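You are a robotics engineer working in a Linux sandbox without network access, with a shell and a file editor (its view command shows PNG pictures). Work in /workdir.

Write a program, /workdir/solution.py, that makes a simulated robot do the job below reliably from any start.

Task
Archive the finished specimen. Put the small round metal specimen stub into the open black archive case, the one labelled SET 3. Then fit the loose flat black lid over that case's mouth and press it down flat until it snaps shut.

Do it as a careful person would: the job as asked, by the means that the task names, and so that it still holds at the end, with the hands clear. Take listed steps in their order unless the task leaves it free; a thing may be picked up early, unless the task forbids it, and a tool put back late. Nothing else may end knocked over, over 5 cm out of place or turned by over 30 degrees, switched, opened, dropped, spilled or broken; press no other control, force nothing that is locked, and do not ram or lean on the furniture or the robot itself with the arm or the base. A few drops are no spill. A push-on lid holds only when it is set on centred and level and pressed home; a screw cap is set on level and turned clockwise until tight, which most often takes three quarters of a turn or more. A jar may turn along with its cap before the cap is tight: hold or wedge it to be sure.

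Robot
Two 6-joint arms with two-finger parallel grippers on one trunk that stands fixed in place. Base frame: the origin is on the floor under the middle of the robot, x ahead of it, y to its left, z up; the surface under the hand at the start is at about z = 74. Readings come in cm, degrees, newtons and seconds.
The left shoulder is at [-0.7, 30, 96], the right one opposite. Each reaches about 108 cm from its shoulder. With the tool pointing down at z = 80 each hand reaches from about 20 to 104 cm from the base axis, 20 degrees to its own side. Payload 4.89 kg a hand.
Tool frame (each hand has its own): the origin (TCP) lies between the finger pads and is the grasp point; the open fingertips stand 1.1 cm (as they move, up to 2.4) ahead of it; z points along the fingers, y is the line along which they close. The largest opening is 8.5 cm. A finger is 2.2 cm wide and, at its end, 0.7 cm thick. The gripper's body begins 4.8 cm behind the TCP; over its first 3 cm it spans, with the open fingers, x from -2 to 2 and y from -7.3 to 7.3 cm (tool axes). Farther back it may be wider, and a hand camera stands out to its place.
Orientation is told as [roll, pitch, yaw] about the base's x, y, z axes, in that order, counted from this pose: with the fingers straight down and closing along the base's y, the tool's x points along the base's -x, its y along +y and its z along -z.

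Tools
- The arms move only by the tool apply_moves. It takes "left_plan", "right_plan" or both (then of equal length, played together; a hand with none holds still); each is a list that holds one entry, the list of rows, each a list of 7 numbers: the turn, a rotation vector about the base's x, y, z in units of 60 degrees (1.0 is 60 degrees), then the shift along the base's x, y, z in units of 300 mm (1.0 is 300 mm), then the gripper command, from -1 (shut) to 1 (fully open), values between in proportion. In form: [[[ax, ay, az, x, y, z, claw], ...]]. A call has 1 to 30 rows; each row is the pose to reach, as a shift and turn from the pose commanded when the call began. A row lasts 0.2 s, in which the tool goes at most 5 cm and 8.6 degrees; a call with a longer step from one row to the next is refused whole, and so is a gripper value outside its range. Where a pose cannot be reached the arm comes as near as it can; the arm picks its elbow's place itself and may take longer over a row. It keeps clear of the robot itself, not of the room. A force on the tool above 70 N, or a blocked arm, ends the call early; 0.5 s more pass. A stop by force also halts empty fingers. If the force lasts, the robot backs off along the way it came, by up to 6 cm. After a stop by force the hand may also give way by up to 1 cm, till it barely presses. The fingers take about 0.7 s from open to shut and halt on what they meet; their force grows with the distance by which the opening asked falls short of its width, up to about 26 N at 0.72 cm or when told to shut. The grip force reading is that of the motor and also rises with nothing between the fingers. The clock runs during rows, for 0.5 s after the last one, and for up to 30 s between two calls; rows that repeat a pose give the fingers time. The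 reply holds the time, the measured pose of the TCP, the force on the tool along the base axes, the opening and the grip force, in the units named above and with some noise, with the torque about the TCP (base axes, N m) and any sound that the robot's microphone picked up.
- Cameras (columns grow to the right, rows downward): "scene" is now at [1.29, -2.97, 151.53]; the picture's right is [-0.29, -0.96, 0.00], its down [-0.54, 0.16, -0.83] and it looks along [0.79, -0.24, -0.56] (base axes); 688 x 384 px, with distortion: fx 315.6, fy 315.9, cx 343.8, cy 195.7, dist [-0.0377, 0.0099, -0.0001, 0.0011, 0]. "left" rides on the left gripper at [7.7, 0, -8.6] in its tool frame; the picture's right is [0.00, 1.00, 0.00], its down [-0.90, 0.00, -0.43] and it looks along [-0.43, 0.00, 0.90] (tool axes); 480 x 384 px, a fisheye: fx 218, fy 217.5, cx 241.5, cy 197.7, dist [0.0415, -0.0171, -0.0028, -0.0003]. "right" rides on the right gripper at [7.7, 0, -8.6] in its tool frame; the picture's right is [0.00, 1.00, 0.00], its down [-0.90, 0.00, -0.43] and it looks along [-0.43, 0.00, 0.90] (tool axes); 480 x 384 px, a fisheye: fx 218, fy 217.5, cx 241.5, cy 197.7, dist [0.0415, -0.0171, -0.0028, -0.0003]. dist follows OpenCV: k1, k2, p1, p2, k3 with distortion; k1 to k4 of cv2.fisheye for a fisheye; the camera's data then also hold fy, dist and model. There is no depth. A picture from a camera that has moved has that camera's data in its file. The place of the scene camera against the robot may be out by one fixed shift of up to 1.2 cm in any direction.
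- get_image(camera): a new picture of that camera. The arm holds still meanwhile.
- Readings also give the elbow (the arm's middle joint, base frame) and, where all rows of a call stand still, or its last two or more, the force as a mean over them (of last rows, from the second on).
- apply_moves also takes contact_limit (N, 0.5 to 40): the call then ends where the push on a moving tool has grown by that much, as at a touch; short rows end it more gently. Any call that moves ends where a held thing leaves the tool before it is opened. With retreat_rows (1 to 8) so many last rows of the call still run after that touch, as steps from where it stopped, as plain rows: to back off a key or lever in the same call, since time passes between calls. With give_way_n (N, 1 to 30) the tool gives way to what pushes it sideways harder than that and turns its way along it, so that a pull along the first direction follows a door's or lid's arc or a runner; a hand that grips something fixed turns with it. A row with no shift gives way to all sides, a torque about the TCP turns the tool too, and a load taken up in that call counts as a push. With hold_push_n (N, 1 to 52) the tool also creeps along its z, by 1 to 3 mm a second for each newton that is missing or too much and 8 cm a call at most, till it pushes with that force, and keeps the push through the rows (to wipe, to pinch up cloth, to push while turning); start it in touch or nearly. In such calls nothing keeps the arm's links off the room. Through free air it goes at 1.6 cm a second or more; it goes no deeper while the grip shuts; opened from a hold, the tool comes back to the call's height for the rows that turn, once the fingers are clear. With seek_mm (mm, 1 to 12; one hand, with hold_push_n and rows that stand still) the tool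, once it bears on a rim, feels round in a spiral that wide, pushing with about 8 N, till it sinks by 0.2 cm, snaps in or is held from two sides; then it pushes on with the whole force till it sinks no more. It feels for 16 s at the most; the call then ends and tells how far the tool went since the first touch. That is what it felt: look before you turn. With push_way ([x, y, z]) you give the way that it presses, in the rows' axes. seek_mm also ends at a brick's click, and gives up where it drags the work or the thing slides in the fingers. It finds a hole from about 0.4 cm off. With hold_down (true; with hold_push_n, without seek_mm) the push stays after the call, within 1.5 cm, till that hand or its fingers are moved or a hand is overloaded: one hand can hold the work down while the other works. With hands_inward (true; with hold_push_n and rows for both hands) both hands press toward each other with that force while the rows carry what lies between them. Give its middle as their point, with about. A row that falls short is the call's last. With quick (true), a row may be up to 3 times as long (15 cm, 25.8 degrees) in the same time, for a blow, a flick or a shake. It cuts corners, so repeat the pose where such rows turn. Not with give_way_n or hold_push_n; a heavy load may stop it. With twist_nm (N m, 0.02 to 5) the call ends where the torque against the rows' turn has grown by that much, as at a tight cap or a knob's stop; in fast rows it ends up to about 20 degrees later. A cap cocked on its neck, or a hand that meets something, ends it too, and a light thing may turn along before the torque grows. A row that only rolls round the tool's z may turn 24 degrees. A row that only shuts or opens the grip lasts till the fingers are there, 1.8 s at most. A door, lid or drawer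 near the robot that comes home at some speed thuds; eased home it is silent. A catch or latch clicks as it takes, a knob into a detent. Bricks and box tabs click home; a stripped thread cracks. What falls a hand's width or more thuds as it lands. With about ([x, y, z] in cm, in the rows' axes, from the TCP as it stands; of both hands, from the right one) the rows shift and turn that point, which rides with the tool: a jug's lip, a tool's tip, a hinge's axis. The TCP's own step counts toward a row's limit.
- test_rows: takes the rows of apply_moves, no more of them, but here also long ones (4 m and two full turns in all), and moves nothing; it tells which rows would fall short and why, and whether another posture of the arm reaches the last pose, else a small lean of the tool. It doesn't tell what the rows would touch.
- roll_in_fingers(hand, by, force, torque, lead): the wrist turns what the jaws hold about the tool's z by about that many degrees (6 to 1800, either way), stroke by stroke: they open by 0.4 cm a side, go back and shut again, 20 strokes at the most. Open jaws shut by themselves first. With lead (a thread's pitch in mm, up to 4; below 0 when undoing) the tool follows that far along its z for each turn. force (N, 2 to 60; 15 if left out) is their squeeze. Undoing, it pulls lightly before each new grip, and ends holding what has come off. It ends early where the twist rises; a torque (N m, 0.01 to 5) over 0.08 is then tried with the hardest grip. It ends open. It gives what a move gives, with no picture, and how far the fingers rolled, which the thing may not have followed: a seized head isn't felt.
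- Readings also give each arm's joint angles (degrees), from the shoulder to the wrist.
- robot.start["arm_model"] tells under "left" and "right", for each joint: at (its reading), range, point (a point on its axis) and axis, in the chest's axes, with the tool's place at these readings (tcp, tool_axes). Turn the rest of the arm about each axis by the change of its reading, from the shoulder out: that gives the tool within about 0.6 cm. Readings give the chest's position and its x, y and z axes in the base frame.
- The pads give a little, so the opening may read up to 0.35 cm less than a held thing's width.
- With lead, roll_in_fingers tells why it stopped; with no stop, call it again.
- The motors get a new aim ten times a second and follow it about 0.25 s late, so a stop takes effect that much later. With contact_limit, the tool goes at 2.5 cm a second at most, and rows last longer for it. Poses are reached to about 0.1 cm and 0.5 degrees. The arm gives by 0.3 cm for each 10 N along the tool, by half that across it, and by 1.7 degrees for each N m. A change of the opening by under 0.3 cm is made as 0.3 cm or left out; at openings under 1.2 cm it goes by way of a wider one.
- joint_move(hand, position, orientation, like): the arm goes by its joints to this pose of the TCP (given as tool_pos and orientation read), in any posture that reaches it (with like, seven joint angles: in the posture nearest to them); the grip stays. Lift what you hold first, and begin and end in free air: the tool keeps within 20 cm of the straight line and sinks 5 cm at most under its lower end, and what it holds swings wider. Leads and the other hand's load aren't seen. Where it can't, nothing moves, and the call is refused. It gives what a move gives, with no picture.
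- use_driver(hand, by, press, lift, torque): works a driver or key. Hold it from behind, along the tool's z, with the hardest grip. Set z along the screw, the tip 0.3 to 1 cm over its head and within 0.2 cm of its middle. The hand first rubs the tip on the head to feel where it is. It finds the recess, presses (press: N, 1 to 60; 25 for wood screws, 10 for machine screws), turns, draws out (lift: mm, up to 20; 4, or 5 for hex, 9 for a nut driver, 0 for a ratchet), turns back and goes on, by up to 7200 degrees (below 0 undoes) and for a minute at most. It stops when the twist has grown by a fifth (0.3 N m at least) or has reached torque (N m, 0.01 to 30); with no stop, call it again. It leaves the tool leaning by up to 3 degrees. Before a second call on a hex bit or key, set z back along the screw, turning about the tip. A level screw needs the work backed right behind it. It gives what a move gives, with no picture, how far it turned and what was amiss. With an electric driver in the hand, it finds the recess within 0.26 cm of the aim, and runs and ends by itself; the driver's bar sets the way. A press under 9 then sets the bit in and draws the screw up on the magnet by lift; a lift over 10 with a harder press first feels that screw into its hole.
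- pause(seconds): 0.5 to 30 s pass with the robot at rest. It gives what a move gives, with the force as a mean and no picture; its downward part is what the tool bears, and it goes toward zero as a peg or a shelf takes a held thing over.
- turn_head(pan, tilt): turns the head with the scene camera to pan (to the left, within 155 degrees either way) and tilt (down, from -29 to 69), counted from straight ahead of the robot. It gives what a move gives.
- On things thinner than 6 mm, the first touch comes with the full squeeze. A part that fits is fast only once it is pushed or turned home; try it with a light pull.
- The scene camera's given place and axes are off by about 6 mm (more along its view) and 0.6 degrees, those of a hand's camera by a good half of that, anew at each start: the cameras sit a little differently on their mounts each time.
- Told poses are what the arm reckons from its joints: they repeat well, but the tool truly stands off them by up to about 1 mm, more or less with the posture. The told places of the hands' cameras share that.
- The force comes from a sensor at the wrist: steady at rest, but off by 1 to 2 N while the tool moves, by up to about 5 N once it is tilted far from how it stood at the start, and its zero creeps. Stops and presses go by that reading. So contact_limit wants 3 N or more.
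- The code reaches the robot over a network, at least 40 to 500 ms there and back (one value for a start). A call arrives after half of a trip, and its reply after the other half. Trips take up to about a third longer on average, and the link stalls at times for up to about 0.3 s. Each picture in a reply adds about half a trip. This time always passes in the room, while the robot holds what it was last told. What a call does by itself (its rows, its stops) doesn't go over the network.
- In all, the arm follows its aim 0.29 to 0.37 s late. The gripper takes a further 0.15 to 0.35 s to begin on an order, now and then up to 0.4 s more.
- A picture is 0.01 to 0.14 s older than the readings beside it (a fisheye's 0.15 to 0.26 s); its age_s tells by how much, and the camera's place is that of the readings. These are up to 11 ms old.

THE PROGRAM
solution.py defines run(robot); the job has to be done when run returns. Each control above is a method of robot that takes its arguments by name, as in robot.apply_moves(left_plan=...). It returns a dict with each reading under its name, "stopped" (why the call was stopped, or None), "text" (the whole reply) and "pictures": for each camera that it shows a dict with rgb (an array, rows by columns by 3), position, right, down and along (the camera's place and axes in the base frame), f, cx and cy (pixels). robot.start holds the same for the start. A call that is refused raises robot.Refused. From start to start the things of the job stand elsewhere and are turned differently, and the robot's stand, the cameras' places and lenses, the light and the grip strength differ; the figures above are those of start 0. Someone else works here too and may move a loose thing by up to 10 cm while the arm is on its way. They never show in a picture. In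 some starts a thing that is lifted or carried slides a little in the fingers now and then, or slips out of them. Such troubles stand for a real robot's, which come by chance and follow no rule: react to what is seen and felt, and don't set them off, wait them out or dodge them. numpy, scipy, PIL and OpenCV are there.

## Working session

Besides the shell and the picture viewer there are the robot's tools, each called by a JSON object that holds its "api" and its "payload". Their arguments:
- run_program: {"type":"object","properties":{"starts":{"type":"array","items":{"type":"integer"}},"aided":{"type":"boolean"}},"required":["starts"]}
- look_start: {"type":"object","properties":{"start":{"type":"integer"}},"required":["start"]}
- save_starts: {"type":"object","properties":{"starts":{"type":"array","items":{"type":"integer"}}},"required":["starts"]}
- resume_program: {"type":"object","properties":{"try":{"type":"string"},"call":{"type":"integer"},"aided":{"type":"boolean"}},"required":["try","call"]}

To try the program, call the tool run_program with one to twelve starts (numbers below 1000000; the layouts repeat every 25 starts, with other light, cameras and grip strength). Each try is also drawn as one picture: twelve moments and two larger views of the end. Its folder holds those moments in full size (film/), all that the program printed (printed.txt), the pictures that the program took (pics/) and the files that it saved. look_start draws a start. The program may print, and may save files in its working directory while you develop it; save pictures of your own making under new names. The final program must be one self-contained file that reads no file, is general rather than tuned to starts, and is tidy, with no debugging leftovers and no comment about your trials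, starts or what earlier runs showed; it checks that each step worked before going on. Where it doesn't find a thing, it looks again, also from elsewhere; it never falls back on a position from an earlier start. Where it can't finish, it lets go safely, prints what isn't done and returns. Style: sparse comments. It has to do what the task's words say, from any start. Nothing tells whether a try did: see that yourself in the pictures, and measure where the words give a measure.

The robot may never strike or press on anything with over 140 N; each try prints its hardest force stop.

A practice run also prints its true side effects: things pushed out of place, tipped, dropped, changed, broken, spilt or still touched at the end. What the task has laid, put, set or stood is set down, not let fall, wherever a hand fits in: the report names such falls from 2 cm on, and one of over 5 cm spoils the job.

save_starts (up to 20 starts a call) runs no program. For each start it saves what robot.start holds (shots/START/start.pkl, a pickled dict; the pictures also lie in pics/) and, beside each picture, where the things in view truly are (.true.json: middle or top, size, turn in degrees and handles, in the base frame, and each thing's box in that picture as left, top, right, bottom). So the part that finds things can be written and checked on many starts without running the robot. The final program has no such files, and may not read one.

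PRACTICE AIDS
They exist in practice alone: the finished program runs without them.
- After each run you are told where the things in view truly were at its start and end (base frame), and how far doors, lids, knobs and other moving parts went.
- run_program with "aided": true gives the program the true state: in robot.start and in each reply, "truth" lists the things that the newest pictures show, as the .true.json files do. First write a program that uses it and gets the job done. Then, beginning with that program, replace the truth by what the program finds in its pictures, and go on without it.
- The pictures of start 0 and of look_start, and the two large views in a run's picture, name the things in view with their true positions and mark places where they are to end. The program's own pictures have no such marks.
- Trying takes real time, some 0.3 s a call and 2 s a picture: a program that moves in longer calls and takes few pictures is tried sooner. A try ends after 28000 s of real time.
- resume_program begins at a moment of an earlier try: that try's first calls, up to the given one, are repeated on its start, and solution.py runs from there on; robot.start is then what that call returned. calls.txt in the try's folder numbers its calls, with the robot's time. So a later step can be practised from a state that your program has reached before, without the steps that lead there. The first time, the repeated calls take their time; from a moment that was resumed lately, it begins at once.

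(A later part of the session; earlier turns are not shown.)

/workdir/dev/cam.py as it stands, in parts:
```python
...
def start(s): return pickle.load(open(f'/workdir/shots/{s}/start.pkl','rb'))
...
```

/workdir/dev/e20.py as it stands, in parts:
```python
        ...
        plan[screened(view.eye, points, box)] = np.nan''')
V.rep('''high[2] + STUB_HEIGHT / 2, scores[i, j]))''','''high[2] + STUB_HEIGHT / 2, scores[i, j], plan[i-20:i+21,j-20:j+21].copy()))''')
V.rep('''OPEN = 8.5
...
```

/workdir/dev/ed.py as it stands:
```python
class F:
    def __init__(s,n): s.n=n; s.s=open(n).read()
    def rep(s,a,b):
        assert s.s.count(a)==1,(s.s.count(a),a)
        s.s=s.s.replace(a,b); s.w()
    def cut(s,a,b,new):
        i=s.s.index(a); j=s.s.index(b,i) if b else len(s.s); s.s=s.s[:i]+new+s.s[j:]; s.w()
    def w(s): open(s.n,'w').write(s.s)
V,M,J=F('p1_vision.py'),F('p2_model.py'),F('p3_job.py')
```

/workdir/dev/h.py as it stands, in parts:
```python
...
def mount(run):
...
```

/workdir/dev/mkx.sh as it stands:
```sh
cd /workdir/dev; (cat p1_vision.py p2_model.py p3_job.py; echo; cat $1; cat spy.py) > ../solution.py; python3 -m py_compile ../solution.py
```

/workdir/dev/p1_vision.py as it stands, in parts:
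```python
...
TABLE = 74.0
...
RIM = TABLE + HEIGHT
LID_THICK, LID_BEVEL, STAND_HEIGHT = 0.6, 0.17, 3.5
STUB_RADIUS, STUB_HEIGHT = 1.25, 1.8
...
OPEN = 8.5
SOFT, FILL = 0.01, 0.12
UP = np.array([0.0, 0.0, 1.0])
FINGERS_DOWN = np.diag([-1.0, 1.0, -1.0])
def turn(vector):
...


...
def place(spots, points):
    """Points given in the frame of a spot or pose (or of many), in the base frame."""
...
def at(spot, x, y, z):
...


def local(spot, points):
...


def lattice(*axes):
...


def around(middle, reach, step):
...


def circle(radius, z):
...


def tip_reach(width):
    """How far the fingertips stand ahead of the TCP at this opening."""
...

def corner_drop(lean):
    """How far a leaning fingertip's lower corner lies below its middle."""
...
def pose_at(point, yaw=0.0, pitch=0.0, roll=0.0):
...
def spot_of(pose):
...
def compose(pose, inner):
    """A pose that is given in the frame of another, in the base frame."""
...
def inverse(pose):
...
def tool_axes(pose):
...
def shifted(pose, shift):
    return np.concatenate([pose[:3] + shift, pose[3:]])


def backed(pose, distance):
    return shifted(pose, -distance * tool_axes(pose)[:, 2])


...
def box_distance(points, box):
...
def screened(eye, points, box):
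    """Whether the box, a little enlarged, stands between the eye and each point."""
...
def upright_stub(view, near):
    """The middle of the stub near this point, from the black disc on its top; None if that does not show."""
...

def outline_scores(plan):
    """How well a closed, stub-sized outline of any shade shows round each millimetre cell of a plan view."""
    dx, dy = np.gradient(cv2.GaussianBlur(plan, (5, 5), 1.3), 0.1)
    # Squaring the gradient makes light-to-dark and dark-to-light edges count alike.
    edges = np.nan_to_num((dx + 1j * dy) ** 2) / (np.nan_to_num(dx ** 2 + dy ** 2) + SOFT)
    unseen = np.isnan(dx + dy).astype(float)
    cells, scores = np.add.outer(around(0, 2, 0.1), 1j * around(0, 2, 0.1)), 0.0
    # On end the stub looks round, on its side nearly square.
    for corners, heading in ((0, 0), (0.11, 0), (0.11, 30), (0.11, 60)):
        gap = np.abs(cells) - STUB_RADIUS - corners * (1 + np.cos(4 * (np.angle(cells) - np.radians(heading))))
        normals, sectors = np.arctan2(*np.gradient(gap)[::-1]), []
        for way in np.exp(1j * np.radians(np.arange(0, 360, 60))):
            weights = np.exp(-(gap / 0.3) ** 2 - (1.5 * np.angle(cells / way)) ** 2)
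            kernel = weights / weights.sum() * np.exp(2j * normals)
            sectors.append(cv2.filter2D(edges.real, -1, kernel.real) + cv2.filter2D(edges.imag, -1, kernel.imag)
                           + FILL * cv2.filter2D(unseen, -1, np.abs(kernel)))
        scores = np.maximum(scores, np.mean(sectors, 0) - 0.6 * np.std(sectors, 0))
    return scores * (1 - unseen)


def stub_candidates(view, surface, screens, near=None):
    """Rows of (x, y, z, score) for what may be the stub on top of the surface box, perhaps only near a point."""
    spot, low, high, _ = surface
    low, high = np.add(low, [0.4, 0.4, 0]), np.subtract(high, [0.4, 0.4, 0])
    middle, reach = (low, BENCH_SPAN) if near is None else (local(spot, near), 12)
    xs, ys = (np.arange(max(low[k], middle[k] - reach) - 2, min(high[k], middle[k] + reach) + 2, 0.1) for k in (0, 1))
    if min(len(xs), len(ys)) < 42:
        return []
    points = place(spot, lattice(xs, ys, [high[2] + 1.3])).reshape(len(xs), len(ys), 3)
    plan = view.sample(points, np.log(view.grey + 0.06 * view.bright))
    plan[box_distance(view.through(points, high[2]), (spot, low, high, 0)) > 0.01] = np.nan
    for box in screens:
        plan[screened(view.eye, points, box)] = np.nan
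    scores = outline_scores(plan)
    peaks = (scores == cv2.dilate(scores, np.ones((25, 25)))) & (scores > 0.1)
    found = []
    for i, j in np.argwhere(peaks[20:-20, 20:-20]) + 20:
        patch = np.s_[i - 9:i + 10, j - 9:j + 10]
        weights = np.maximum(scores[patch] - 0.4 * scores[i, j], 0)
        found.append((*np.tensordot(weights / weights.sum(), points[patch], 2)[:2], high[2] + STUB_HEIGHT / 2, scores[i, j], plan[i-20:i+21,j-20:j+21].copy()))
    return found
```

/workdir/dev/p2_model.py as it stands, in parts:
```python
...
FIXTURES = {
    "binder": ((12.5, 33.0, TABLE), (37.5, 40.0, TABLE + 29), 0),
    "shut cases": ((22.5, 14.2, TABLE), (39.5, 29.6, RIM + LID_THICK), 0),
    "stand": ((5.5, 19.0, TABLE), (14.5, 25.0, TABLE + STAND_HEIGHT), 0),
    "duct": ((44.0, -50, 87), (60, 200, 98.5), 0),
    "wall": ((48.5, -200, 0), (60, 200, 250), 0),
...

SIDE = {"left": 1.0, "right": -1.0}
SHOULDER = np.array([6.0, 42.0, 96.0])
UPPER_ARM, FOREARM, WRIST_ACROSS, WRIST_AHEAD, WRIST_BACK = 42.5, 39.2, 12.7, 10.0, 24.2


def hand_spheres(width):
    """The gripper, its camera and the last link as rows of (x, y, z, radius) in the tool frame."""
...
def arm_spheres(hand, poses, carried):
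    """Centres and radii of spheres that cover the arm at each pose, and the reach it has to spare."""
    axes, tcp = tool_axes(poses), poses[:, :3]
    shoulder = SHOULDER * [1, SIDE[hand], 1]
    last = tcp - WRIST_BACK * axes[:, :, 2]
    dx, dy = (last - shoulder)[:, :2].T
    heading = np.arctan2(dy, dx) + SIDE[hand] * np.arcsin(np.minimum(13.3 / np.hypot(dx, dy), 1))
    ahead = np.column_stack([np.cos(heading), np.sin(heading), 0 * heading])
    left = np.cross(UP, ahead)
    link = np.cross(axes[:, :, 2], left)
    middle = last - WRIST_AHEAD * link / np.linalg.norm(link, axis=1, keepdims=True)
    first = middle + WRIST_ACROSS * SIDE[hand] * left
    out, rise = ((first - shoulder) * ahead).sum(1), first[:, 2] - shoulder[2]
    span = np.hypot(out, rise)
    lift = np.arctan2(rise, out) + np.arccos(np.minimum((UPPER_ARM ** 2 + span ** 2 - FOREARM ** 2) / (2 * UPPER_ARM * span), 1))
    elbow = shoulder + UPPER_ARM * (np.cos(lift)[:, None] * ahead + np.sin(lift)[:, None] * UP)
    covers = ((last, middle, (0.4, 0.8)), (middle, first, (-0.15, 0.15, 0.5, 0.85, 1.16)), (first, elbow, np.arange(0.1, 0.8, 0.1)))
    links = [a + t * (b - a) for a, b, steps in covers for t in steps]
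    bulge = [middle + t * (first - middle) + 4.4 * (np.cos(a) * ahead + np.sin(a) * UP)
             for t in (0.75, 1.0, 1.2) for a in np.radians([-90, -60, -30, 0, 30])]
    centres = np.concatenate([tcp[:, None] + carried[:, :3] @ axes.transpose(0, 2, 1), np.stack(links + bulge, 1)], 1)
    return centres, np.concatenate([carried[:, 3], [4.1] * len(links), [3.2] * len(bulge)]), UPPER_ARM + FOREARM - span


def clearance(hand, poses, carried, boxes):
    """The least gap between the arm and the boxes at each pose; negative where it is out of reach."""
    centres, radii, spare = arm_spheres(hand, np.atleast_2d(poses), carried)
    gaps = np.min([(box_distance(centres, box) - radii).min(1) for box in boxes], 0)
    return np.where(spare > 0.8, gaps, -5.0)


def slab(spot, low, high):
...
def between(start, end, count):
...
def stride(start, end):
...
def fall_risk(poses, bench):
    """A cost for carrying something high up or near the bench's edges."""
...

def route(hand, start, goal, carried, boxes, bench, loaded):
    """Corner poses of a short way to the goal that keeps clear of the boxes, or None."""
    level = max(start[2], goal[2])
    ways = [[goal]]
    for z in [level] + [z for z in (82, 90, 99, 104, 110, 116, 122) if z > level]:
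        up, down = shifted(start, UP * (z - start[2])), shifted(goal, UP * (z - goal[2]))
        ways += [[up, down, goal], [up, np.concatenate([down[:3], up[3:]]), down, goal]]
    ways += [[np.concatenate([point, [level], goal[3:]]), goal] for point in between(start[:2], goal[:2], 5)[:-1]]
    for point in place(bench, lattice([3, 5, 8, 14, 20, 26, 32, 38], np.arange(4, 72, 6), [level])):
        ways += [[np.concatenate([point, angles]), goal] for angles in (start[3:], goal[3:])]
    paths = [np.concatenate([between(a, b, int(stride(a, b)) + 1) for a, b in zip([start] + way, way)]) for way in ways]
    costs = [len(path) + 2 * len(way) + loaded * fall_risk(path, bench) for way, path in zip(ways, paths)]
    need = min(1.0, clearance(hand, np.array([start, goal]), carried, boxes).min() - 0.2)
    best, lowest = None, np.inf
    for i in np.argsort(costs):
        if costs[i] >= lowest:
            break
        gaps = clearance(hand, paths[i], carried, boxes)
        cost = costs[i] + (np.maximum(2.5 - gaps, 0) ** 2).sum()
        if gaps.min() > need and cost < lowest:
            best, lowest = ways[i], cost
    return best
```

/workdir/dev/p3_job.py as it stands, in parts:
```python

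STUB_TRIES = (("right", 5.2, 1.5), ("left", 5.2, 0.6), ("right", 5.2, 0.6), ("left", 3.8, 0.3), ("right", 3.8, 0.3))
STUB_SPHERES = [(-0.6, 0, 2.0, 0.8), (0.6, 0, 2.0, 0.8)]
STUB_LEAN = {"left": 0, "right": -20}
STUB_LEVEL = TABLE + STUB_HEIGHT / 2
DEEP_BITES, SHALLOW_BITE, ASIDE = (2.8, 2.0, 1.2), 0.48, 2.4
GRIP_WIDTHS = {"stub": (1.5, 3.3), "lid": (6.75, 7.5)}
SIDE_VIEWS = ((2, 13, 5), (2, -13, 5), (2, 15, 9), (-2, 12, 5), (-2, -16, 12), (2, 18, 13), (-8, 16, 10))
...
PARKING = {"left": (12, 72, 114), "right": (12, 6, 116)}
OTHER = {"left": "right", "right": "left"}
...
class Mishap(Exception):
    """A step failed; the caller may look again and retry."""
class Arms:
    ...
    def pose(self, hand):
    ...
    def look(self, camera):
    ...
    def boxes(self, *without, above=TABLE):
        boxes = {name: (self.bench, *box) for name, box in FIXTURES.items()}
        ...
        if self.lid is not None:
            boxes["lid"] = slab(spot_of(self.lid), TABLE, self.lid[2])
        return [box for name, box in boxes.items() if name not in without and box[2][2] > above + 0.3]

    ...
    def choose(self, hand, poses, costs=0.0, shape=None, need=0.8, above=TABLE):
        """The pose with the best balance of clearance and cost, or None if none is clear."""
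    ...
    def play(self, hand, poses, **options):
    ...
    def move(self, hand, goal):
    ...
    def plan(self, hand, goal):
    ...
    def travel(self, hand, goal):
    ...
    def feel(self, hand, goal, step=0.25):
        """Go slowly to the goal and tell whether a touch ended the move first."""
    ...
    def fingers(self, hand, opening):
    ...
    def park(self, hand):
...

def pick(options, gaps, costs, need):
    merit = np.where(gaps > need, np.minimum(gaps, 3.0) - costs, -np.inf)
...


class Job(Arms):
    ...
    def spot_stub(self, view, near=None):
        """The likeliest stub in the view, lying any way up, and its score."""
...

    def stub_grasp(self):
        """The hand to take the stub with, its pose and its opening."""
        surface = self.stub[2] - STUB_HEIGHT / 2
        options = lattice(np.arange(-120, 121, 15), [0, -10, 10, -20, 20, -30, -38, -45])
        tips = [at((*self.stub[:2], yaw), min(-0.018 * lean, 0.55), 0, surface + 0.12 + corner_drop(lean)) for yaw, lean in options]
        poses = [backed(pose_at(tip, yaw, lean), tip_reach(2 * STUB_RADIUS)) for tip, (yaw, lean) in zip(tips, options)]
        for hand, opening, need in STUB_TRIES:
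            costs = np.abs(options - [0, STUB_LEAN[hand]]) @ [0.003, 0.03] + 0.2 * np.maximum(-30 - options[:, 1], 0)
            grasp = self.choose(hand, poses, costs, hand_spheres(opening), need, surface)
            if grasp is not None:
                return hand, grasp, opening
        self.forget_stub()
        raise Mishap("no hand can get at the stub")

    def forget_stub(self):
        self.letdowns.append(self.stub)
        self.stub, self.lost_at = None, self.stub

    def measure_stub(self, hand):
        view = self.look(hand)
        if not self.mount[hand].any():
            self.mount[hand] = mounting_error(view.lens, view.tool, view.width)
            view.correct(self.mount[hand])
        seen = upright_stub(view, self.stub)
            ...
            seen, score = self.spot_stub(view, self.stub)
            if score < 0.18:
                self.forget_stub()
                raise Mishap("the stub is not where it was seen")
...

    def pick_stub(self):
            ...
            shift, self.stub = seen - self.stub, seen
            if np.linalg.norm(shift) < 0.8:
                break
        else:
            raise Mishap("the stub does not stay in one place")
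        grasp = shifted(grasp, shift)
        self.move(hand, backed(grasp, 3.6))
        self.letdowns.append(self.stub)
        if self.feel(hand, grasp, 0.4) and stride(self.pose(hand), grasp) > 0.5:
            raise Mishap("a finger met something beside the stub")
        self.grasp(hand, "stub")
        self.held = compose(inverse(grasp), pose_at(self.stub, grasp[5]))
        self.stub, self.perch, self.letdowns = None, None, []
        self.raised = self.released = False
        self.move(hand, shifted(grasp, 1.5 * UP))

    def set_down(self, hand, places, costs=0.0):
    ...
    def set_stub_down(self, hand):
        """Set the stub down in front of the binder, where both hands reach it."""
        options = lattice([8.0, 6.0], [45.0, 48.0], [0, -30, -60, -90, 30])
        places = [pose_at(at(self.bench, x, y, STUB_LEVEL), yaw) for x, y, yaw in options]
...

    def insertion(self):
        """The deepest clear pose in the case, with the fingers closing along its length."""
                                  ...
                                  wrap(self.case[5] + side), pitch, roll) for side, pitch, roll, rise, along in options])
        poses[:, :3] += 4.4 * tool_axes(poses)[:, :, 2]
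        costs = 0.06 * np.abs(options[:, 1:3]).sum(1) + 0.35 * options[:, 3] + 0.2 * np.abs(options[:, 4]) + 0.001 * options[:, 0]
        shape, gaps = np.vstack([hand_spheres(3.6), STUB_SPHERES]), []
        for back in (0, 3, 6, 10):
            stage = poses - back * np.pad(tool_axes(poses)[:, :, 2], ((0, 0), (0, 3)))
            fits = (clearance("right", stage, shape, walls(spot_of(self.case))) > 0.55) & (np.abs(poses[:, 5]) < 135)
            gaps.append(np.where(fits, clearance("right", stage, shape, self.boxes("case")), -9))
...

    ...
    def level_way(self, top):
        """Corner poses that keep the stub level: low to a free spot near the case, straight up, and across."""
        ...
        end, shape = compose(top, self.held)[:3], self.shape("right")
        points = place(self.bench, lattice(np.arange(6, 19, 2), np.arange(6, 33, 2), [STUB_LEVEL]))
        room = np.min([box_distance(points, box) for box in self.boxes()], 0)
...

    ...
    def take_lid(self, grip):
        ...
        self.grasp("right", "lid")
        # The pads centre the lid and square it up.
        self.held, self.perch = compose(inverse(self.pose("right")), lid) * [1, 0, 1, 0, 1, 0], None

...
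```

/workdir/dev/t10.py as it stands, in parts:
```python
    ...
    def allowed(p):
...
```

View /workdir/pics/o.png

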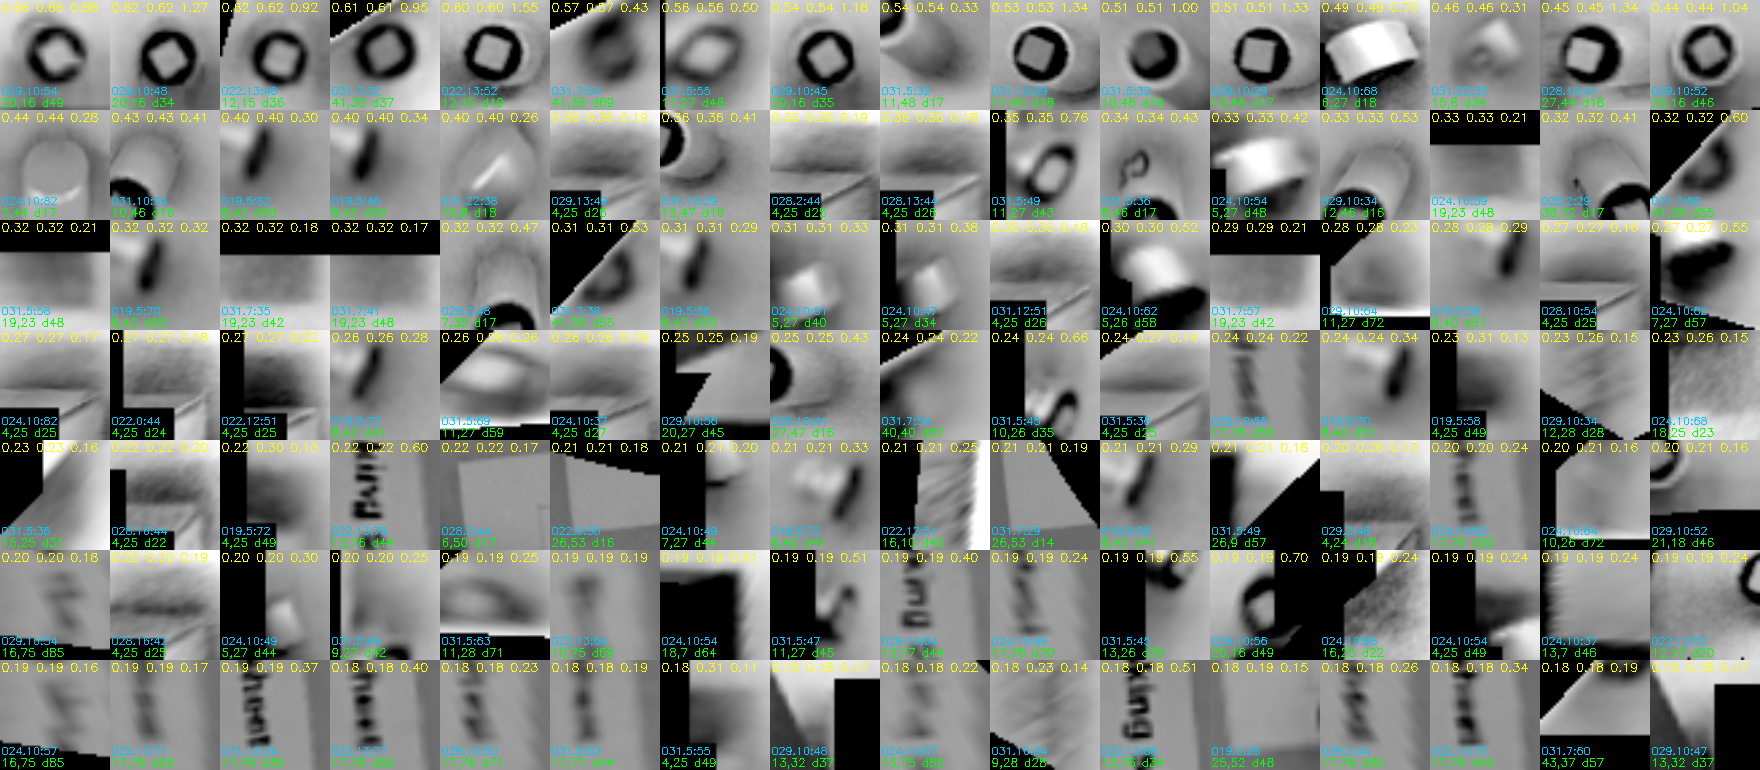

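```bash
cd /workdir/dev; cat > e21.py <<'E'
from ed import *
V.rep('SOFT, FILL = 0.01, 0.12\n','')
V.cut('def outline_scores(plan):','def stub_candidates','''def structure(dx, dy):
    """How much the brightness varies, in the direction where it varies least, round each cell."""
    seen = np.isfinite(dx + dy)
    disc = cv2.getStructuringElement(cv2.MORPH_ELLIPSE, (31, 31)).astype(float)
    count = cv2.filter2D(seen.astype(float), -1, disc) + 1
    x, y, xx, yy, xy = (cv2.filter2D(np.where(seen, term, 0), -1, disc) / count for term in (dx, dy, dx * dx, dy * dy, dx * dy))
    xx, yy, xy = xx - x * x, yy - y * y, xy - x * y
    return np.sqrt(np.maximum((xx + yy) / 2 - np.hypot((xx - yy) / 2, xy), 0)) * seen


def outline_scores(plan):
    """How well a closed, stub-sized outline of any shade shows round each millimetre cell of a plan view."""
    dx, dy = np.gradient(cv2.GaussianBlur(plan, (5, 5), 1.3).astype(float), 0.1)
    # Squaring the gradient makes light-to-dark and dark-to-light edges count alike.
    edges = np.nan_to_num((dx + 1j * dy) ** 2) / (np.nan_to_num(dx ** 2 + dy ** 2) + 0.01)
    layers = [layer.astype(np.float32) for layer in (edges.real, edges.imag, 0.12 * np.isnan(dx + dy))]
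    cells, scores = np.add.outer(around(0, 2, 0.1), 1j * around(0, 2, 0.1)), 0.0
    # On end the stub looks round, on its side nearly square.
    for corners, heading in ((0, 0), (0.11, 0), (0.11, 30), (0.11, 60)):
        gap = np.abs(cells) - STUB_RADIUS - corners * (1 + np.cos(4 * (np.angle(cells) - np.radians(heading))))
        normals, sectors = np.arctan2(*np.gradient(gap)[::-1]), []
        for way in np.exp(1j * np.radians(np.arange(0, 360, 60))):
            weights = np.exp(-(gap / 0.3) ** 2 - (1.5 * np.angle(cells / way)) ** 2)
            kernels = weights / weights.sum() * [np.cos(2 * normals), np.sin(2 * normals), np.ones_like(gap)]
            sectors.append(sum(cv2.filter2D(layer, -1, kernel) for layer, kernel in zip(layers, kernels)))
        scores = np.maximum(scores, np.mean(sectors, 0) - 0.6 * np.std(sectors, 0))
    # Soft shadows can close an outline too, but have no structure.
    return scores * np.interp(structure(dx, dy), [0.1, 0.32], [0, 1])


''')
V.rep('scores[i, j], plan[i-20:i+21,j-20:j+21].copy()))','scores[i, j]))')
M.rep('''    return np.where(spare > 0.8, gaps, -5.0)''','''    headroom = (centres[..., 2] - radii - TABLE)[:, radii > 1.45].min(1)
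    return np.where(spare > 0.8, np.minimum(gaps, headroom), -5.0)''')
M.cut('def route(hand',None,'''def detours(start, goal, bench):
    """Lists of corner poses between start and goal: none, over the top, or round the side."""
    level = max(start[2], goal[2])
    ways = [[]]
    for z in [level] + [z for z in (82, 90, 99, 104, 110, 116, 122) if z > level]:
        up, down = shifted(start, UP * (z - start[2])), shifted(goal, UP * (z - goal[2]))
        ways += [[up, down], [up, np.concatenate([down[:3], up[3:]]), down]]
    ways += [[np.concatenate([point, [level], goal[3:]])] for point in between(start[:2], goal[:2], 5)[:-1]]
    for point in place(bench, lattice([3, 5, 8, 14, 20, 26, 32, 38], np.arange(4, 72, 6), [level])):
        ways += [[np.concatenate([point, angles])] for angles in (start[3:], goal[3:])]
    return ways


def route(hand, start, goal, carried, boxes, bench, loaded):
    """Corner poses of a short way to the goal that keeps clear of the boxes, or None."""
    need = min(1.0, clearance(hand, np.array([start, goal]), carried, boxes).min() - 0.2)
    best, lowest = None, np.inf
    for leave, enter in ((0, 0), (0, 9), (9, 0), (9, 9)):
        first, last = backed(start, leave), backed(goal, enter)
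        ways = [[first, *way, last, goal] for way in detours(first, last, bench)]
        paths = [np.concatenate([between(a, b, int(stride(a, b)) + 1) for a, b in zip([start] + way, way)]) for way in ways]
        costs = [len(path) + 2 * len(way) + loaded * fall_risk(path, bench) for way, path in zip(ways, paths)]
        for i in np.argsort(costs):
            if costs[i] >= lowest:
                break
            gaps = clearance(hand, paths[i], carried, boxes)
            cost = costs[i] + (np.maximum(2.5 - gaps, 0) ** 2).sum()
            if gaps.min() > need and cost < lowest:
                best, lowest = ways[i], cost
        if best is not None:
            break
    return best
''')
J.rep('''boxes["lid"] = slab(spot_of(self.lid), TABLE, self.lid[2])''','''boxes["lid"] = slab(spot_of(self.lid), self.lid[2] - LID_THICK, self.lid[2])''')
J.rep('''np.arange(6, 33, 2), [STUB_LEVEL]))''','''np.arange(6, 33, 2), [TABLE + STAND_HEIGHT]))''')
J.cut('    def stub_grasp(self):','    def forget_stub','''    def stub_grasp(self):
        """The hand to take the stub with, its pose and its opening; roomy and plain grasps come first."""
        surface = self.stub[2] - STUB_HEIGHT / 2
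        boxes, outline_points = self.boxes(above=surface), self.stub + circle(STUB_RADIUS, 0.4)[::6]
        for hand, opening, need, cramped in STUB_TRIES:
            options = lattice(np.arange(-135, 136, 15), *(CRAMPED_GRASPS if cramped else PLAIN_GRASPS))
            poses = np.array([grip_on_stub(self.stub, opening, *option) for option in options])
            lean = options[:, 1]
            costs = np.abs(options - [0, STUB_LEAN[hand], 0, 0]) @ [0.003, 0.035, 0.06, 0.8] + (not cramped) * 0.2 * np.maximum(-30 - lean, 0)
            gaps = np.full(len(poses), np.inf)
            for back in (0, 2, 4, 6):
                clear = gaps > need
                gaps[clear] = np.minimum(gaps[clear], clearance(hand, backed(poses[clear], back), hand_spheres(opening), boxes))
            for i in np.flatnonzero(gaps > need):
                eye = backed(poses[i], 6)[:3] + tool_axes(poses[i]) @ HAND_CAMERA
                costs[i] += 4 * np.any([screened(eye, outline_points, box) for box in boxes], 0).mean()
            grasp = pick(poses, gaps, costs, need)
            if grasp is not None:
                return hand, grasp, opening
        self.forget_stub()
        raise Mishap("no hand can get at the stub")

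''')
J.cut('STUB_TRIES =','STUB_SPHERES','''# Hand, opening, clearance wanted, and whether awkward grasps are allowed.
STUB_TRIES = (("right", 5.2, 1.5, False), ("left", 5.2, 0.8, False), ("right", 5.2, 0.6, False),
              ("left", 4.4, 0.5, True), ("right", 4.4, 0.5, True), ("left", 3.6, 0.2, True), ("right", 3.6, 0.2, True))
# Leans, rolls and offsets across the pads.
PLAIN_GRASPS = ([0, -10, 10, -20, 20, -30, -38], [0], [0])
CRAMPED_GRASPS = ([0, -10, 10, -20, 20, -30, 30, -38, 40, -45, 50, 60], [0, -10, 10], [0, -0.6, 0.6])
''')
J.rep('''def pick(options''','''def grip_on_stub(stub, opening, yaw, lean, roll, offset):
    """The hand's pose round the stub, with the fingertips just above what it lies on."""
    height = 0.12 + corner_drop(lean) + (opening / 2 + 0.7) * abs(np.sin(np.radians(roll)))
    tip = at((*stub[:2], yaw), offset - np.clip(0.018 * lean, -0.7, 0.7), 0, stub[2] - STUB_HEIGHT / 2 + height)
    return backed(pose_at(tip, yaw, lean, roll), tip_reach(2 * STUB_RADIUS))


def pick(options''')
V.rep('''    return np.concatenate([pose[:3] + shift, pose[3:]])''','''    return np.concatenate([pose[..., :3] + shift, pose[..., 3:]], -1)''')
V.rep('''tool_axes(pose)[:, 2])''','''tool_axes(pose)[..., 2])''')
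M.rep('''SIDE = {"left": 1.0, "right": -1.0}
''','''SIDE = {"left": 1.0, "right": -1.0}
HAND_CAMERA = np.array([7.7, 0.0, -8.6])
''')
J.rep('''            stage = poses - back * np.pad(tool_axes(poses)[:, :, 2], ((0, 0), (0, 3)))
''','''            stage = backed(poses, back)
''')
J.rep('''        poses[:, :3] += 4.4 * tool_axes(poses)[:, :, 2]
''','''        poses = backed(poses, -4.4)
''')
E
python3 e21.py; cat t27.py | head -40; python3 - <<'E'
import pickle
s=pickle.load(open('/workdir/shots/0/start.pkl','rb'))
print([j['range'] for j in s['arm_model']['left']['joints']] if 'joints' in s['arm_model']['left'] else s['arm_model']['left'])
E
```

```text
from h import *
import sys
LAY=pickle.load(open('layouts.pkl','rb'))
class R: start={}
def grasps(opts):
    return np.array([backed(pose_at(at((0,0,yaw), -0.018*np.clip(pitch,-30,30), 0, TABLE+0.12+corner_drop(pitch)), yaw, pitch), tip_reach(2.5)) for yaw,pitch in opts])
old=grasps(lattice(np.arange(-120,121,15),[0,-10,10,-20,20,-30]))
new=grasps(lattice(np.arange(-180,180,15),[0,-10,10,-20,20,-30,30,-45,45,60]))
S=8; ims=[]
for k in map(int,sys.argv[1:]):
    b,c,s=LAY[k]; J=Job(R); J.bench=b; J.case=c; J.lid=pose_at(at(b,10,22,78.1),0)
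    im=np.full((46*S,46*S,3),255,np.uint8); B=J.boxes()
    for x in np.arange(1,45,1.5):
        for y in np.arange(1,45,1.5):
            p=at(b,x,y,74.9)
            if min(box_distance(p,bx) for bx in B)<1.2: col=(90,90,90)
            else:
                sh=np.array([*p[:2],0,0,0,0])
                if clearance('right',old+sh,hand_spheres(5.2),B).max()>0.3: col=(0,200,0)
                elif clearance('right',old+sh,hand_spheres(3.6),B).max()>0.3: col=(0,230,230)
                elif clearance('right',new+sh,hand_spheres(3.6),B).max()>0.3: col=(255,160,0)
                else: col=(0,0,255)
            cv2.rectangle(im,(int((45-y-.75)*S),int((45-x-.75)*S)),(int((45-y+.75)*S),int((45-x+.75)*S)),col,-1)
    cv2.putText(im,str(k),(4,20),0,.7,(0,0,0),2); ims.append(im)
cv2.imwrite('/workdir/pics/o.png',np.vstack([np.hstack(ims[i:i+3]) for i in range(0,len(ims),3)]))
{'at': [29.23, -5.33, 0.0, 80.15, 74.88, 90.02, 29.21], 'range': [[-170.0, 170.0], [-95.0, 112.0], [0.0, 0.0], [2.0, 164.0], [-66.0, 273.0], [-170.0, 170.0], [-175.0, 175.0]], 'point': [[6.0, 42.0, 0.0], [-0.74, 29.96, 0.0], [-0.74, 29.96, 0.0], [2.21, 43.32, 42.32], [35.23, 24.85, 52.58], [29.03, 13.76, 52.58], [37.76, 8.88, 42.59]], 'axis': [[0.0, 0.0, -1.0], [0.4883, 0.8727, 0.0], [0.0, 0.0, 0.0], [0.4883, 0.8727, 0.0], [-0.4883, -0.8727, 0.0], [0.8727, -0.4883, 0.0009], [-0.001, 0.0001, 1.0]], 'slides': [False, False, False, False, False, False, False], 'tcp': [37.78, 8.88, 28.38], 'tool_axes': [[-1.0, 0.0002, -0.001], [0.0002, 1.0, -0.0001], [0.001, -0.0001, -1.0]]}
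```

```bash
cd /workdir/dev; cat > e22.py <<'E'
from ed import *
J.cut('def grip_on_stub','def pick(options','''def grips_on_stub(stub, opening, options):
    """Poses round the stub for rows of (yaw, lean, roll, offset), with the fingertips just above what it lies on."""
    yaw, lean, roll, offset = options.T
    ahead = offset - np.clip(0.018 * lean, -0.7, 0.7)
    height = 0.12 + corner_drop(lean) + (opening / 2 + 0.7) * np.abs(np.sin(np.radians(roll)))
    tips = stub + np.column_stack([ahead * np.cos(np.radians(yaw)), ahead * np.sin(np.radians(yaw)), height - STUB_HEIGHT / 2])
    return backed(np.column_stack([tips, roll, lean, yaw]), tip_reach(2 * STUB_RADIUS))


''')
J.rep('np.array([grip_on_stub(self.stub, opening, *option) for option in options])','grips_on_stub(self.stub, opening, options)')
J.rep('''                clear = gaps > need
                gaps[clear] = np.minimum(gaps[clear], clearance(hand, backed(poses[clear], back), hand_spheres(opening), boxes))
''','''                clear = gaps > need
                if clear.any():
                    gaps[clear] = np.minimum(gaps[clear], clearance(hand, backed(poses[clear], back), hand_spheres(opening), boxes))
''')
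M.rep('''    link = np.cross(axes[:, :, 2], left)
    middle = last - WRIST_AHEAD * link / np.linalg.norm(link, axis=1, keepdims=True)
''','''    link = np.cross(axes[:, :, 2], left)
    link /= np.linalg.norm(link, axis=1, keepdims=True)
    middle = last - WRIST_AHEAD * link
''')
M.rep('''    return centres, np.concatenate([carried[:, 3], [4.1] * len(links), [3.2] * len(bulge)]), UPPER_ARM + FOREARM - span''',
'''    twist = np.degrees(np.arccos(np.clip(-(link * axes[:, :, 0]).sum(1), -1, 1)))
    reachable = (span < UPPER_ARM + FOREARM - 0.8) & (twist < WRIST_TWIST)
    return centres, np.concatenate([carried[:, 3], [4.1] * len(links), [3.2] * len(bulge)]), reachable''')
M.rep('and the reach it has to spare.','and whether it reaches them.')
M.rep('centres, radii, spare =','centres, radii, reachable =')
M.rep('np.where(spare > 0.8, np.min','np.where(reachable, np.min')
M.rep('WRIST_BACK = 42.5, 39.2, 12.7, 10.0, 24.2\n','WRIST_BACK = 42.5, 39.2, 12.7, 10.0, 24.2\nWRIST_TWIST = 168.0\n')
E
python3 e22.py
cat > t35.py <<'E'
from h import *
import sys
LAY=pickle.load(open('layouts.pkl','rb'))
class R: start={}
S=8; ims=[]
COL={0:(0,200,0),1:(0,140,0),2:(0,230,160),3:(0,230,230),4:(0,170,255),5:(255,160,0),6:(255,0,160),7:(0,0,255)}
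def level(J,p,B):
    for n,(hand,opening,need,cramped) in enumerate(STUB_TRIES):
        poses=grips_on_stub(p,opening,lattice(np.arange(-135,136,15),*(CRAMPED_GRASPS if cramped else PLAIN_GRASPS)))
        sp=hand_spheres(opening)
        # cheap hand-only prefilter
        for sub in (sp[[0,1,len(sp)//2-4,len(sp)//2-3]],):
            pass
        for back in (0,2,4,6):
            if len(poses): poses=poses[clearance(hand,backed(poses,back),sp,B)>need]
        if len(poses): return n
    return 7
for k in map(int,sys.argv[1:]):
    b,c,s=LAY[k]; J=Job(R); J.bench=b; J.case=c; J.lid=pose_at(at(b,10,22,78.1),0)
    im=np.full((46*S,52*S,3),255,np.uint8); B=J.boxes()
    for x in np.arange(1.3,45,1.5):
        for y in np.arange(0.9,51,1.5):
            p=at(b,x,y,74.9)
            if min(box_distance(p,bx) for bx in B)<1.2: col=(90,90,90)
            elif x>24 and y<33: col=(200,200,200)
            else: col=COL[level(J,p,B)]
            cv2.rectangle(im,(int((51-y-.75)*S),int((45-x-.75)*S)),(int((51-y+.75)*S),int((45-x+.75)*S)),col,-1)
    cv2.putText(im,str(k),(4,20),0,.7,(0,0,0),2); cv2.imwrite(f'/workdir/pics/m{k}.png',im)
E
(timeout 570 python3 t35.py 7 5 &  timeout 570 python3 t35.py 8 10; wait); python3 -c "
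import cv2,numpy as np
cv2.imwrite('/workdir/pics/o.png',np.hstack([cv2.imread(f'/workdir/pics/m{k}.png') for k in (7,5,8,10)]))"
```

```text
(no output)
```

View /workdir/pics/o.png

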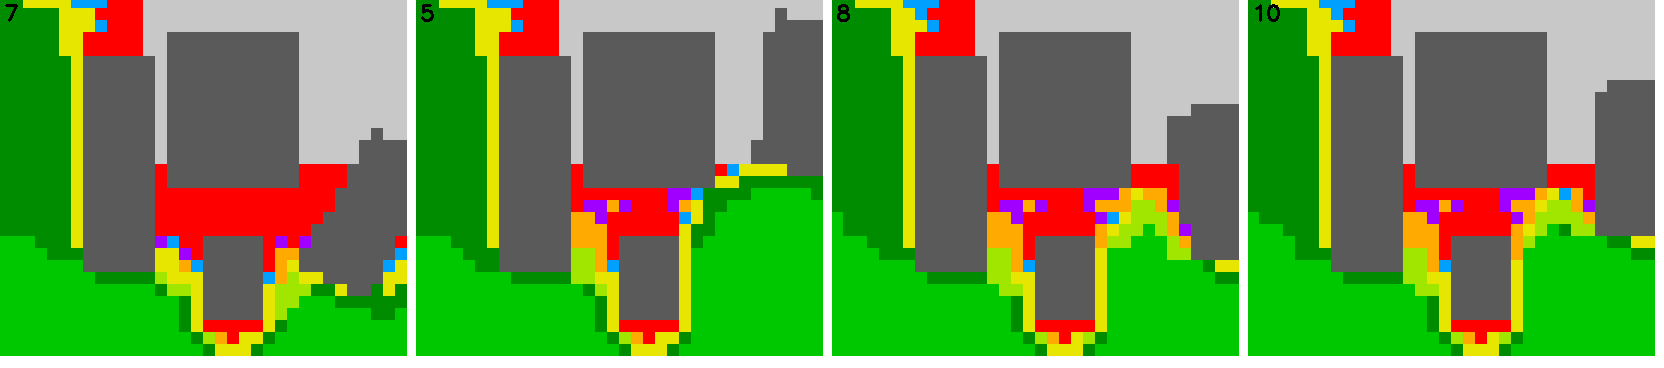

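```bash
cd /workdir/dev; cat > e23.py <<'E'
from ed import *
J.rep('''            if score < 0.18:
                self.forget_stub()''','''            if score < 0.22:
                self.forget_stub()''')
J.rep('''            if np.linalg.norm(shift) < 0.8:
                break
        else:
            raise Mishap("the stub does not stay in one place")
        grasp = shifted(grasp, shift)
''','''            grasp = shifted(grasp, shift)
            if np.linalg.norm(shift) < 0.8 and self.choose(hand, [grasp], need=0.1, above=seen[2] - STUB_HEIGHT / 2) is not None:
                break
        else:
            self.forget_stub()
            raise Mishap("the stub does not stay in one place")
''')
J.rep('''self.held = compose(inverse(grasp), pose_at(self.stub, grasp[5]))''','''self.held = compose(inverse(grasp), pose_at(self.stub, grasp[5])) * SQUARED_UP''')
J.rep('''        # The pads centre the lid and square it up.
        self.held, self.perch = compose(inverse(self.pose("right")), lid) * [1, 0, 1, 0, 1, 0], None''','''        self.held, self.perch = compose(inverse(self.pose("right")), lid) * SQUARED_UP, None''')
J.rep('''GRIP_WIDTHS =''','''# Shutting pads centre what they hold and square it up.
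SQUARED_UP = (1, 0, 1, 0, 1, 0)
GRIP_WIDTHS =''')
J.rep('[0, -30, -60, -90, 30])','[0, -30, -60, -90, 30, 60, 90])')
J.rep('''        self.move(hand, shifted(grasp, 1.5 * UP))
''','''        lifted = self.choose(hand, [shifted(grasp, 1.5 * UP)], need=1.0)
        self.move(hand, backed(grasp, 4) if lifted is None else lifted)
''')
E
python3 e23.py
cat > t36.py <<'E'
from h import *
import sys
def log(*a): pass
LAY=pickle.load(open('layouts.pkl','rb'))
class R: start={}
def setpose(J,h,p,w): J.state[h+'_tool_pos'],J.state[h+'_orientation'],J.state[h+'_width']=p[:3],p[3:],w
pts=[(41,42),(41,39.5),(43.5,39),(39,41.4),(30,41.3),(15,41.3),(11,36),(10.7,26.4),(10,17.6),(15,29),(19,28),(19,14),(4,26),(2,22),(43,50),(20,8),(12,31.5)]
for k in map(int,sys.argv[1:]):
    b,c,s=LAY[k]
    for x,y in pts:
        J=Job(R); J.state={}; J.bench=b; J.case=c; J.lid=pose_at(at(b,10,22,78.1),0); J.stub=at(b,x,y,74.9)
        if min(box_distance(J.stub,bx) for bx in J.boxes())<1.2: continue
        t=time.time()
        try: hand,g,o=J.stub_grasp()
        except Mishap as e: print(k,(x,y),e); continue
        setpose(J,hand,pose_at(at(b,*PARKING[hand]),0),o)
        w=J.plan(hand,backed(g,6)); msg=f'{k} {(x,y)} {hand} {o} {g[3:]} in:{w is not None}'
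        J.held=compose(inverse(g),pose_at(J.stub,g[5]))*SQUARED_UP; J.load[hand]='stub'; setpose(J,hand,g,2.45)
        l=J.choose(hand,[shifted(g,1.5*UP)],need=1.0); l=backed(g,4) if l is None else l; setpose(J,hand,l,2.45)
        if hand=='left':
            J.set_down=lambda hand,places,costs:(J.__dict__.update(goal=J.choose(hand,[shifted(compose(p,inverse(J.held)),1.5*UP) for p in places],costs)),np.zeros(6))[1]
            J.set_stub_down(hand); w=None if J.goal is None else J.plan(hand,J.goal); msg+=f' down:{None if w is None else max(p[2] for p in w)-74:.4}' if w else ' down:NONE'
        else:
            goal=J.insertion(); top=backed(goal,RIM+7-goal[2]); w=J.level_way(top); msg+=f' level:{len(w)} plain:{J.plan(hand,top) is not None}'
        print(msg,f'{time.time()-t:.1f}s',flush=True)
E
(python3 t36.py 7 > a.txt & python3 t36.py 10 >b.txt; wait); cat a.txt b.txt
```

```text
7 (41, 42) left 4.4 [  0.  60. 105.] in:True down:3.779 0.3s
7 (41, 39.5) no hand can get at the stub
7 (43.5, 39) no hand can get at the stub
7 (39, 41.4) left 4.4 [ 0. 60. 90.] in:True down:4.279 0.5s
7 (30, 41.3) left 4.4 [  0. -30. -90.] in:True down:6.224 0.2s
7 (15, 41.3) left 4.4 [  0. -30. -90.] in:True down:6.224 0.2s
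7 (11, 36) left 4.4 [  0. -30.   0.] in:True down:6.224 0.2s
7 (10.7, 26.4) left 4.4 [ 10. -10. -90.] in:True down:36.0 1.3s
7 (10, 17.6) left 3.6 [ 10.  10. -90.] in:True down:30.0 1.5s
7 (15, 29) no hand can get at the stub
7 (19, 28) no hand can get at the stub
7 (19, 14) no hand can get at the stub
7 (4, 26) left 4.4 [  0. -45. -75.] in:True down:5.433 0.2s
7 (2, 22) left 3.6 [  0. -45.   0.] in:True down:8.0 0.7s
7 (43, 50) left 5.2 [  0. -30.   0.] in:True down:4.26 0.1s
7 (12, 31.5) left 4.4 [-10. -30.  45.] in:True down:6.644 0.4s
10 (41, 42) left 4.4 [  0.  60. 105.] in:True down:3.779 0.3s
10 (41, 39.5) no hand can get at the stub
10 (43.5, 39) no hand can get at the stub
10 (39, 41.4) left 4.4 [ 0. 60. 90.] in:True down:4.279 0.6s
10 (30, 41.3) left 4.4 [  0. -30. -90.] in:True down:6.224 0.2s
10 (15, 41.3) left 4.4 [  0. -30. -90.] in:True down:6.224 0.2s
10 (11, 36) left 4.4 [  0. -30.   0.] in:True down:6.224 0.2s
10 (10.7, 26.4) left 4.4 [ 10. -10. -90.] in:True down:36.0 1.3s
10 (10, 17.6) left 4.4 [-10. -10.  90.] in:True down:16.0 1.1s
10 (15, 29) right 4.4 [-10. -10.  90.] in:True level:7 plain:True 1.2s
10 (19, 28) right 3.6 [-10. -20.  60.] in:True level:7 plain:True 1.5s
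10 (19, 14) left 4.4 [ 10. -30. -15.] in:True down:36.0 1.1s
10 (4, 26) left 4.4 [  0. -45. -75.] in:True down:5.433 0.2s
10 (2, 22) left 3.6 [  0. -45.   0.] in:True down:8.0 0.7s
10 (43, 50) left 5.2 [  0. -30.   0.] in:True down:4.26 0.1s
10 (20, 8) no hand can get at the stub
10 (12, 31.5) right 5.2 [  0. -30.  75.] in:True level:6 plain:True 1.0s
```

```bash
cd /workdir/dev; cat x5.py | head -30; cat > e24.py <<'E'
from ed import *
J.rep('''        for hand, opening, need, cramped in STUB_TRIES:
''','''        past_binder = local(self.bench, self.stub)[1] < FIXTURES["binder"][0][1]
        for hand, opening, need, cramped in sorted(STUB_TRIES, key=lambda item: past_binder and item[0] == "left"):
''')
J.rep('''    def forget_stub(self):''','''    def drag_stub(self):
        """Slide the upright stub out of a nook, pressing lightly on its top with shut fingertips."""
        options = lattice(np.arange(-45, 46, 10), np.arange(-45, 61, 7.5), np.arange(-135, 136, 15))
        poses = np.column_stack([np.zeros((len(options), 3)), options])
        corners = place(poses, lattice([-1.1, 1.1], [-0.7, 0.7], [-tip_reach(0)]))
        weights = np.exp(-corners[..., 2:] / 0.1)
        poses[:, :3] = self.stub + UP * STUB_HEIGHT / 2 - (weights * corners).sum(1) / weights.sum(1)
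        costs, shape, boxes = np.abs(options) @ [0.01, 0.01, 0.002], hand_spheres(0), self.boxes()
        for hand, way in (("left", (0, 9, 0)), ("right", (-7, 0, 0))):
            way = turn(UP * self.bench[2]) @ way
            track = between(self.stub, self.stub + way, 6)
            if min(box_distance(track, box).min() for box in boxes) < 1.1 or local(self.bench, track)[-1, 0] < 3:
                continue
            stages = [shifted(poses, share * way) for share in (0, 0.3, 1)] + [backed(shifted(poses, UP), 4)]
            touch = pick(poses, np.min([clearance(hand, stage, shape, boxes) for stage in stages], 0), costs, 0.3)
            log("drag", hand, touch)
            if touch is not None:
                break
        else:
            self.forget_stub()
            raise Mishap("no hand can get at the stub")
        self.park(OTHER[hand])
        self.fingers(hand, 0.0)
        self.travel(hand, backed(shifted(touch, UP), 4))
        seen = upright_stub(self.look(hand), self.stub)
        log("drag ring", seen)
        if seen is None:
            self.forget_stub()
            raise Mishap("the stub is not where it was seen")
        touch = shifted(touch, seen - self.stub - 0.04 * way)
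        self.feel(hand, shifted(touch, UP), 0.4)
        self.feel(hand, shifted(touch, -0.5 * UP), 0.1)
        start = self.pose(hand)
        self.play(hand, between(start, shifted(start, way), 25), hold_push_n=3, push_way=[0, 0, -1])
        self.move(hand, shifted(self.pose(hand), 3 * UP))
        self.stub, self.perch = seen + way, None

    def forget_stub(self):''')
E
python3 e24.py
cat > x6.py <<'E'
def run(robot):
    j=Job(robot)
    j.bench=np.array([49.08,-32.2,0.01]); j.case=np.array([67.14,-27.07,92.4,0,0,-28.86]); j.lid=np.array([59.07,-10.19,78.1,0,0,0])
    j.mount['right']=np.array([0.06,0.22,-0.12,-0.48,0.45,-0.65]); j.mount['left']=np.array([-0.27,-0.08,0.05,0,0,0])
    j.stub,s=j.spot_stub(j.look('left'))
    j.drag_stub()
    j.look('left')
    j.pick_stub()
    j.set_stub_down('left')
E
sh mkx.sh x6.py; sed -n 28,34p /workdir/runs/031_start7/calls.txt | cut -c1-150
```

```text
def run(robot):
    J = Job(robot)
    J.survey()
    def tr():
        g = robot.get_image(camera="left")
        L = [t for t in g["truth"] if t["name"].endswith("stub")]
        return L[0] if L else None
    J.stub_hand = lambda: ("left", J.stub_grasp("left", 0.6))
    for n, (tilt, h) in enumerate([(0, 10), (0, 20), (0, 22), (0, 15), (20, 10), (20, 20), (0, 20), (20, 15), (0, 22), (20, 22)]):
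        for k in range(4):
            try:
                J.fingers("left", OPEN)
                J.hover("left", at(J.bench, 24, 64, 108))
                t = tr()
                if t is None: print("gone"); return
                J.stub = np.array([*t["centre"][:2], STUB_LEVEL]); J.letdowns = []
                J.pick_stub()
                p = J.pose("left")
                goal = pose_at(at(J.bench, 24, 68, p[2] + h), p[5], p[4] - tilt)
                J.travel("left", goal)
                a = tr()
                J.fingers("left", 3.6); robot.pause(seconds=2)
                J.fingers("left", OPEN)
                b = tr()
                if b is None:
                    J.hover("left", at(J.bench, 24, 64, 115)); b = tr()
                print(tilt, h, "held tilt", a and a["tilt"], "->", b and a and (np.array(b["centre"]) - a["centre"])[:2], b and b["tilt"])
                break
            except Mishap as e: print(e); J.back_off()
Job.dropped = lambda *a: None
28 55.3 s apply_moves
29 55.4 s get_image
30 57.5 s apply_moves
31 61.2 s apply_moves
32 61.3 s get_image
33 67.5 s apply_moves
34 70.8 s apply_moves
```

{"api": "resume_program", "payload": {"try": "031_start7", "call": 31}}

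```text
start 7: the program crashed; ended at 67 s after 2 calls; force stops 0; side effects: none; picture: runs/032_start7/film.png
truly, at the start (base frame, cm): specimen stub middle [87.8, 14.5, 74.9], turned 127.0 degrees; slide archive case middle [67.2, -27.0, 83.2], turned -119.0 degrees; sputter coater lid middle [67.8, -59.5, 115.4], turned to -0.0 degrees (shut 0.0, open 88.0); sputter coater power switch middle [49.3, -50.0, 88.5], turned to -0.0 degrees (shut 0.0, open 36.0); sputter coater timer knob middle [49.7, -62.0, 88.0], turned to 0.0 degrees (shut 0.0, open 180.0); ring binder middle [74.0, 4.5, 88.5], turned -90.0 degrees; sputter coater pump button middle [41.8, -53.0, 80.7], slid to -0.0 (shut 0.0, open 0.3)
truly, at the end (base frame, cm): specimen stub middle [89.4, 6.2, 74.9], turned 118.0 degrees; slide archive case middle [67.2, -27.0, 83.2], turned -119.0 degrees; ring binder middle [74.0, 4.5, 88.5], turned -90.0 degrees; slide archive case lid middle [80.0, -6.0, 92.7], turned -90.0 degrees; slide archive case middle [80.0, -6.0, 83.2], turned -90.0 degrees; slide archive case lid middle [80.0, -14.2, 92.7], turned -90.0 degrees; sputter coater lid middle [67.8, -59.5, 115.4], turned to -0.0 degrees (shut 0.0, open 88.0); printed sheet middle [64.0, 32.0, 74.0], its own corners [[54.7, 17.0, 74.1], [76.2, 19.3, 74.0], [73.3, 47.0, 74.0], [51.8, 44.7, 74.0]], 100% lying open; slide archive case middle [80.0, -14.2, 83.2], turned -90.0 degrees; sputter coater power switch middle [49.3, -50.0, 88.5], turned to -0.0 degrees (shut 0.0, open 36.0); slide archive case lid middle [59.0, -10.0, 77.8], turned -90.0 degrees; filament box middle [59.0, -10.0, 75.7], turned 0.0 degrees
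truly, parts that move: sputter coater lid turns from 0 (shut) to 88 (open) degrees: -0 at the start, -0 to -0 on the way, -0 at the end; sputter coater power switch turns from 0 (shut) to 36 (open) degrees: -0 at the start, -0 to -0 on the way, -0 at the end; sputter coater timer knob turns from 0 (shut) to 180 (open) degrees: 0 at the start, 0 to 0 on the way, 0 at the end; sputter coater pump button slides from 0 (shut) to 3 (open) mm: -0 at the start, -0 to -0 on the way, -0 at the end; sputter coater coat button slides from 0 (shut) to 3 (open) mm: -0 at the start, -0 to -0 on the way, -0 at the end; plastic tower top drawer slides from 0 (shut) to 260 (open) mm: 0 at the start, 0 to 0 on the way, 0 at the end
Traceback (most recent call last):
  File "solution.py", line 1336, in run
    _run(s)
    ~~~~^^^
  File "solution.py", line 1309, in run
    j.drag_stub()
    ~~~~~~~~~~~^^
  File "solution.py", line 941, in drag_stub
    self.travel(hand, backed(shifted(touch, UP), 4))
    ~~~~~~~~~~~^^^^^^^^^^^^^^^^^^^^^^^^^^^^^^^^^^^^^
  File "solution.py", line 696, in travel
    raise Mishap(f"no clear way for the {hand} hand")
<run_path>.Mishap: no clear way for the left hand
```

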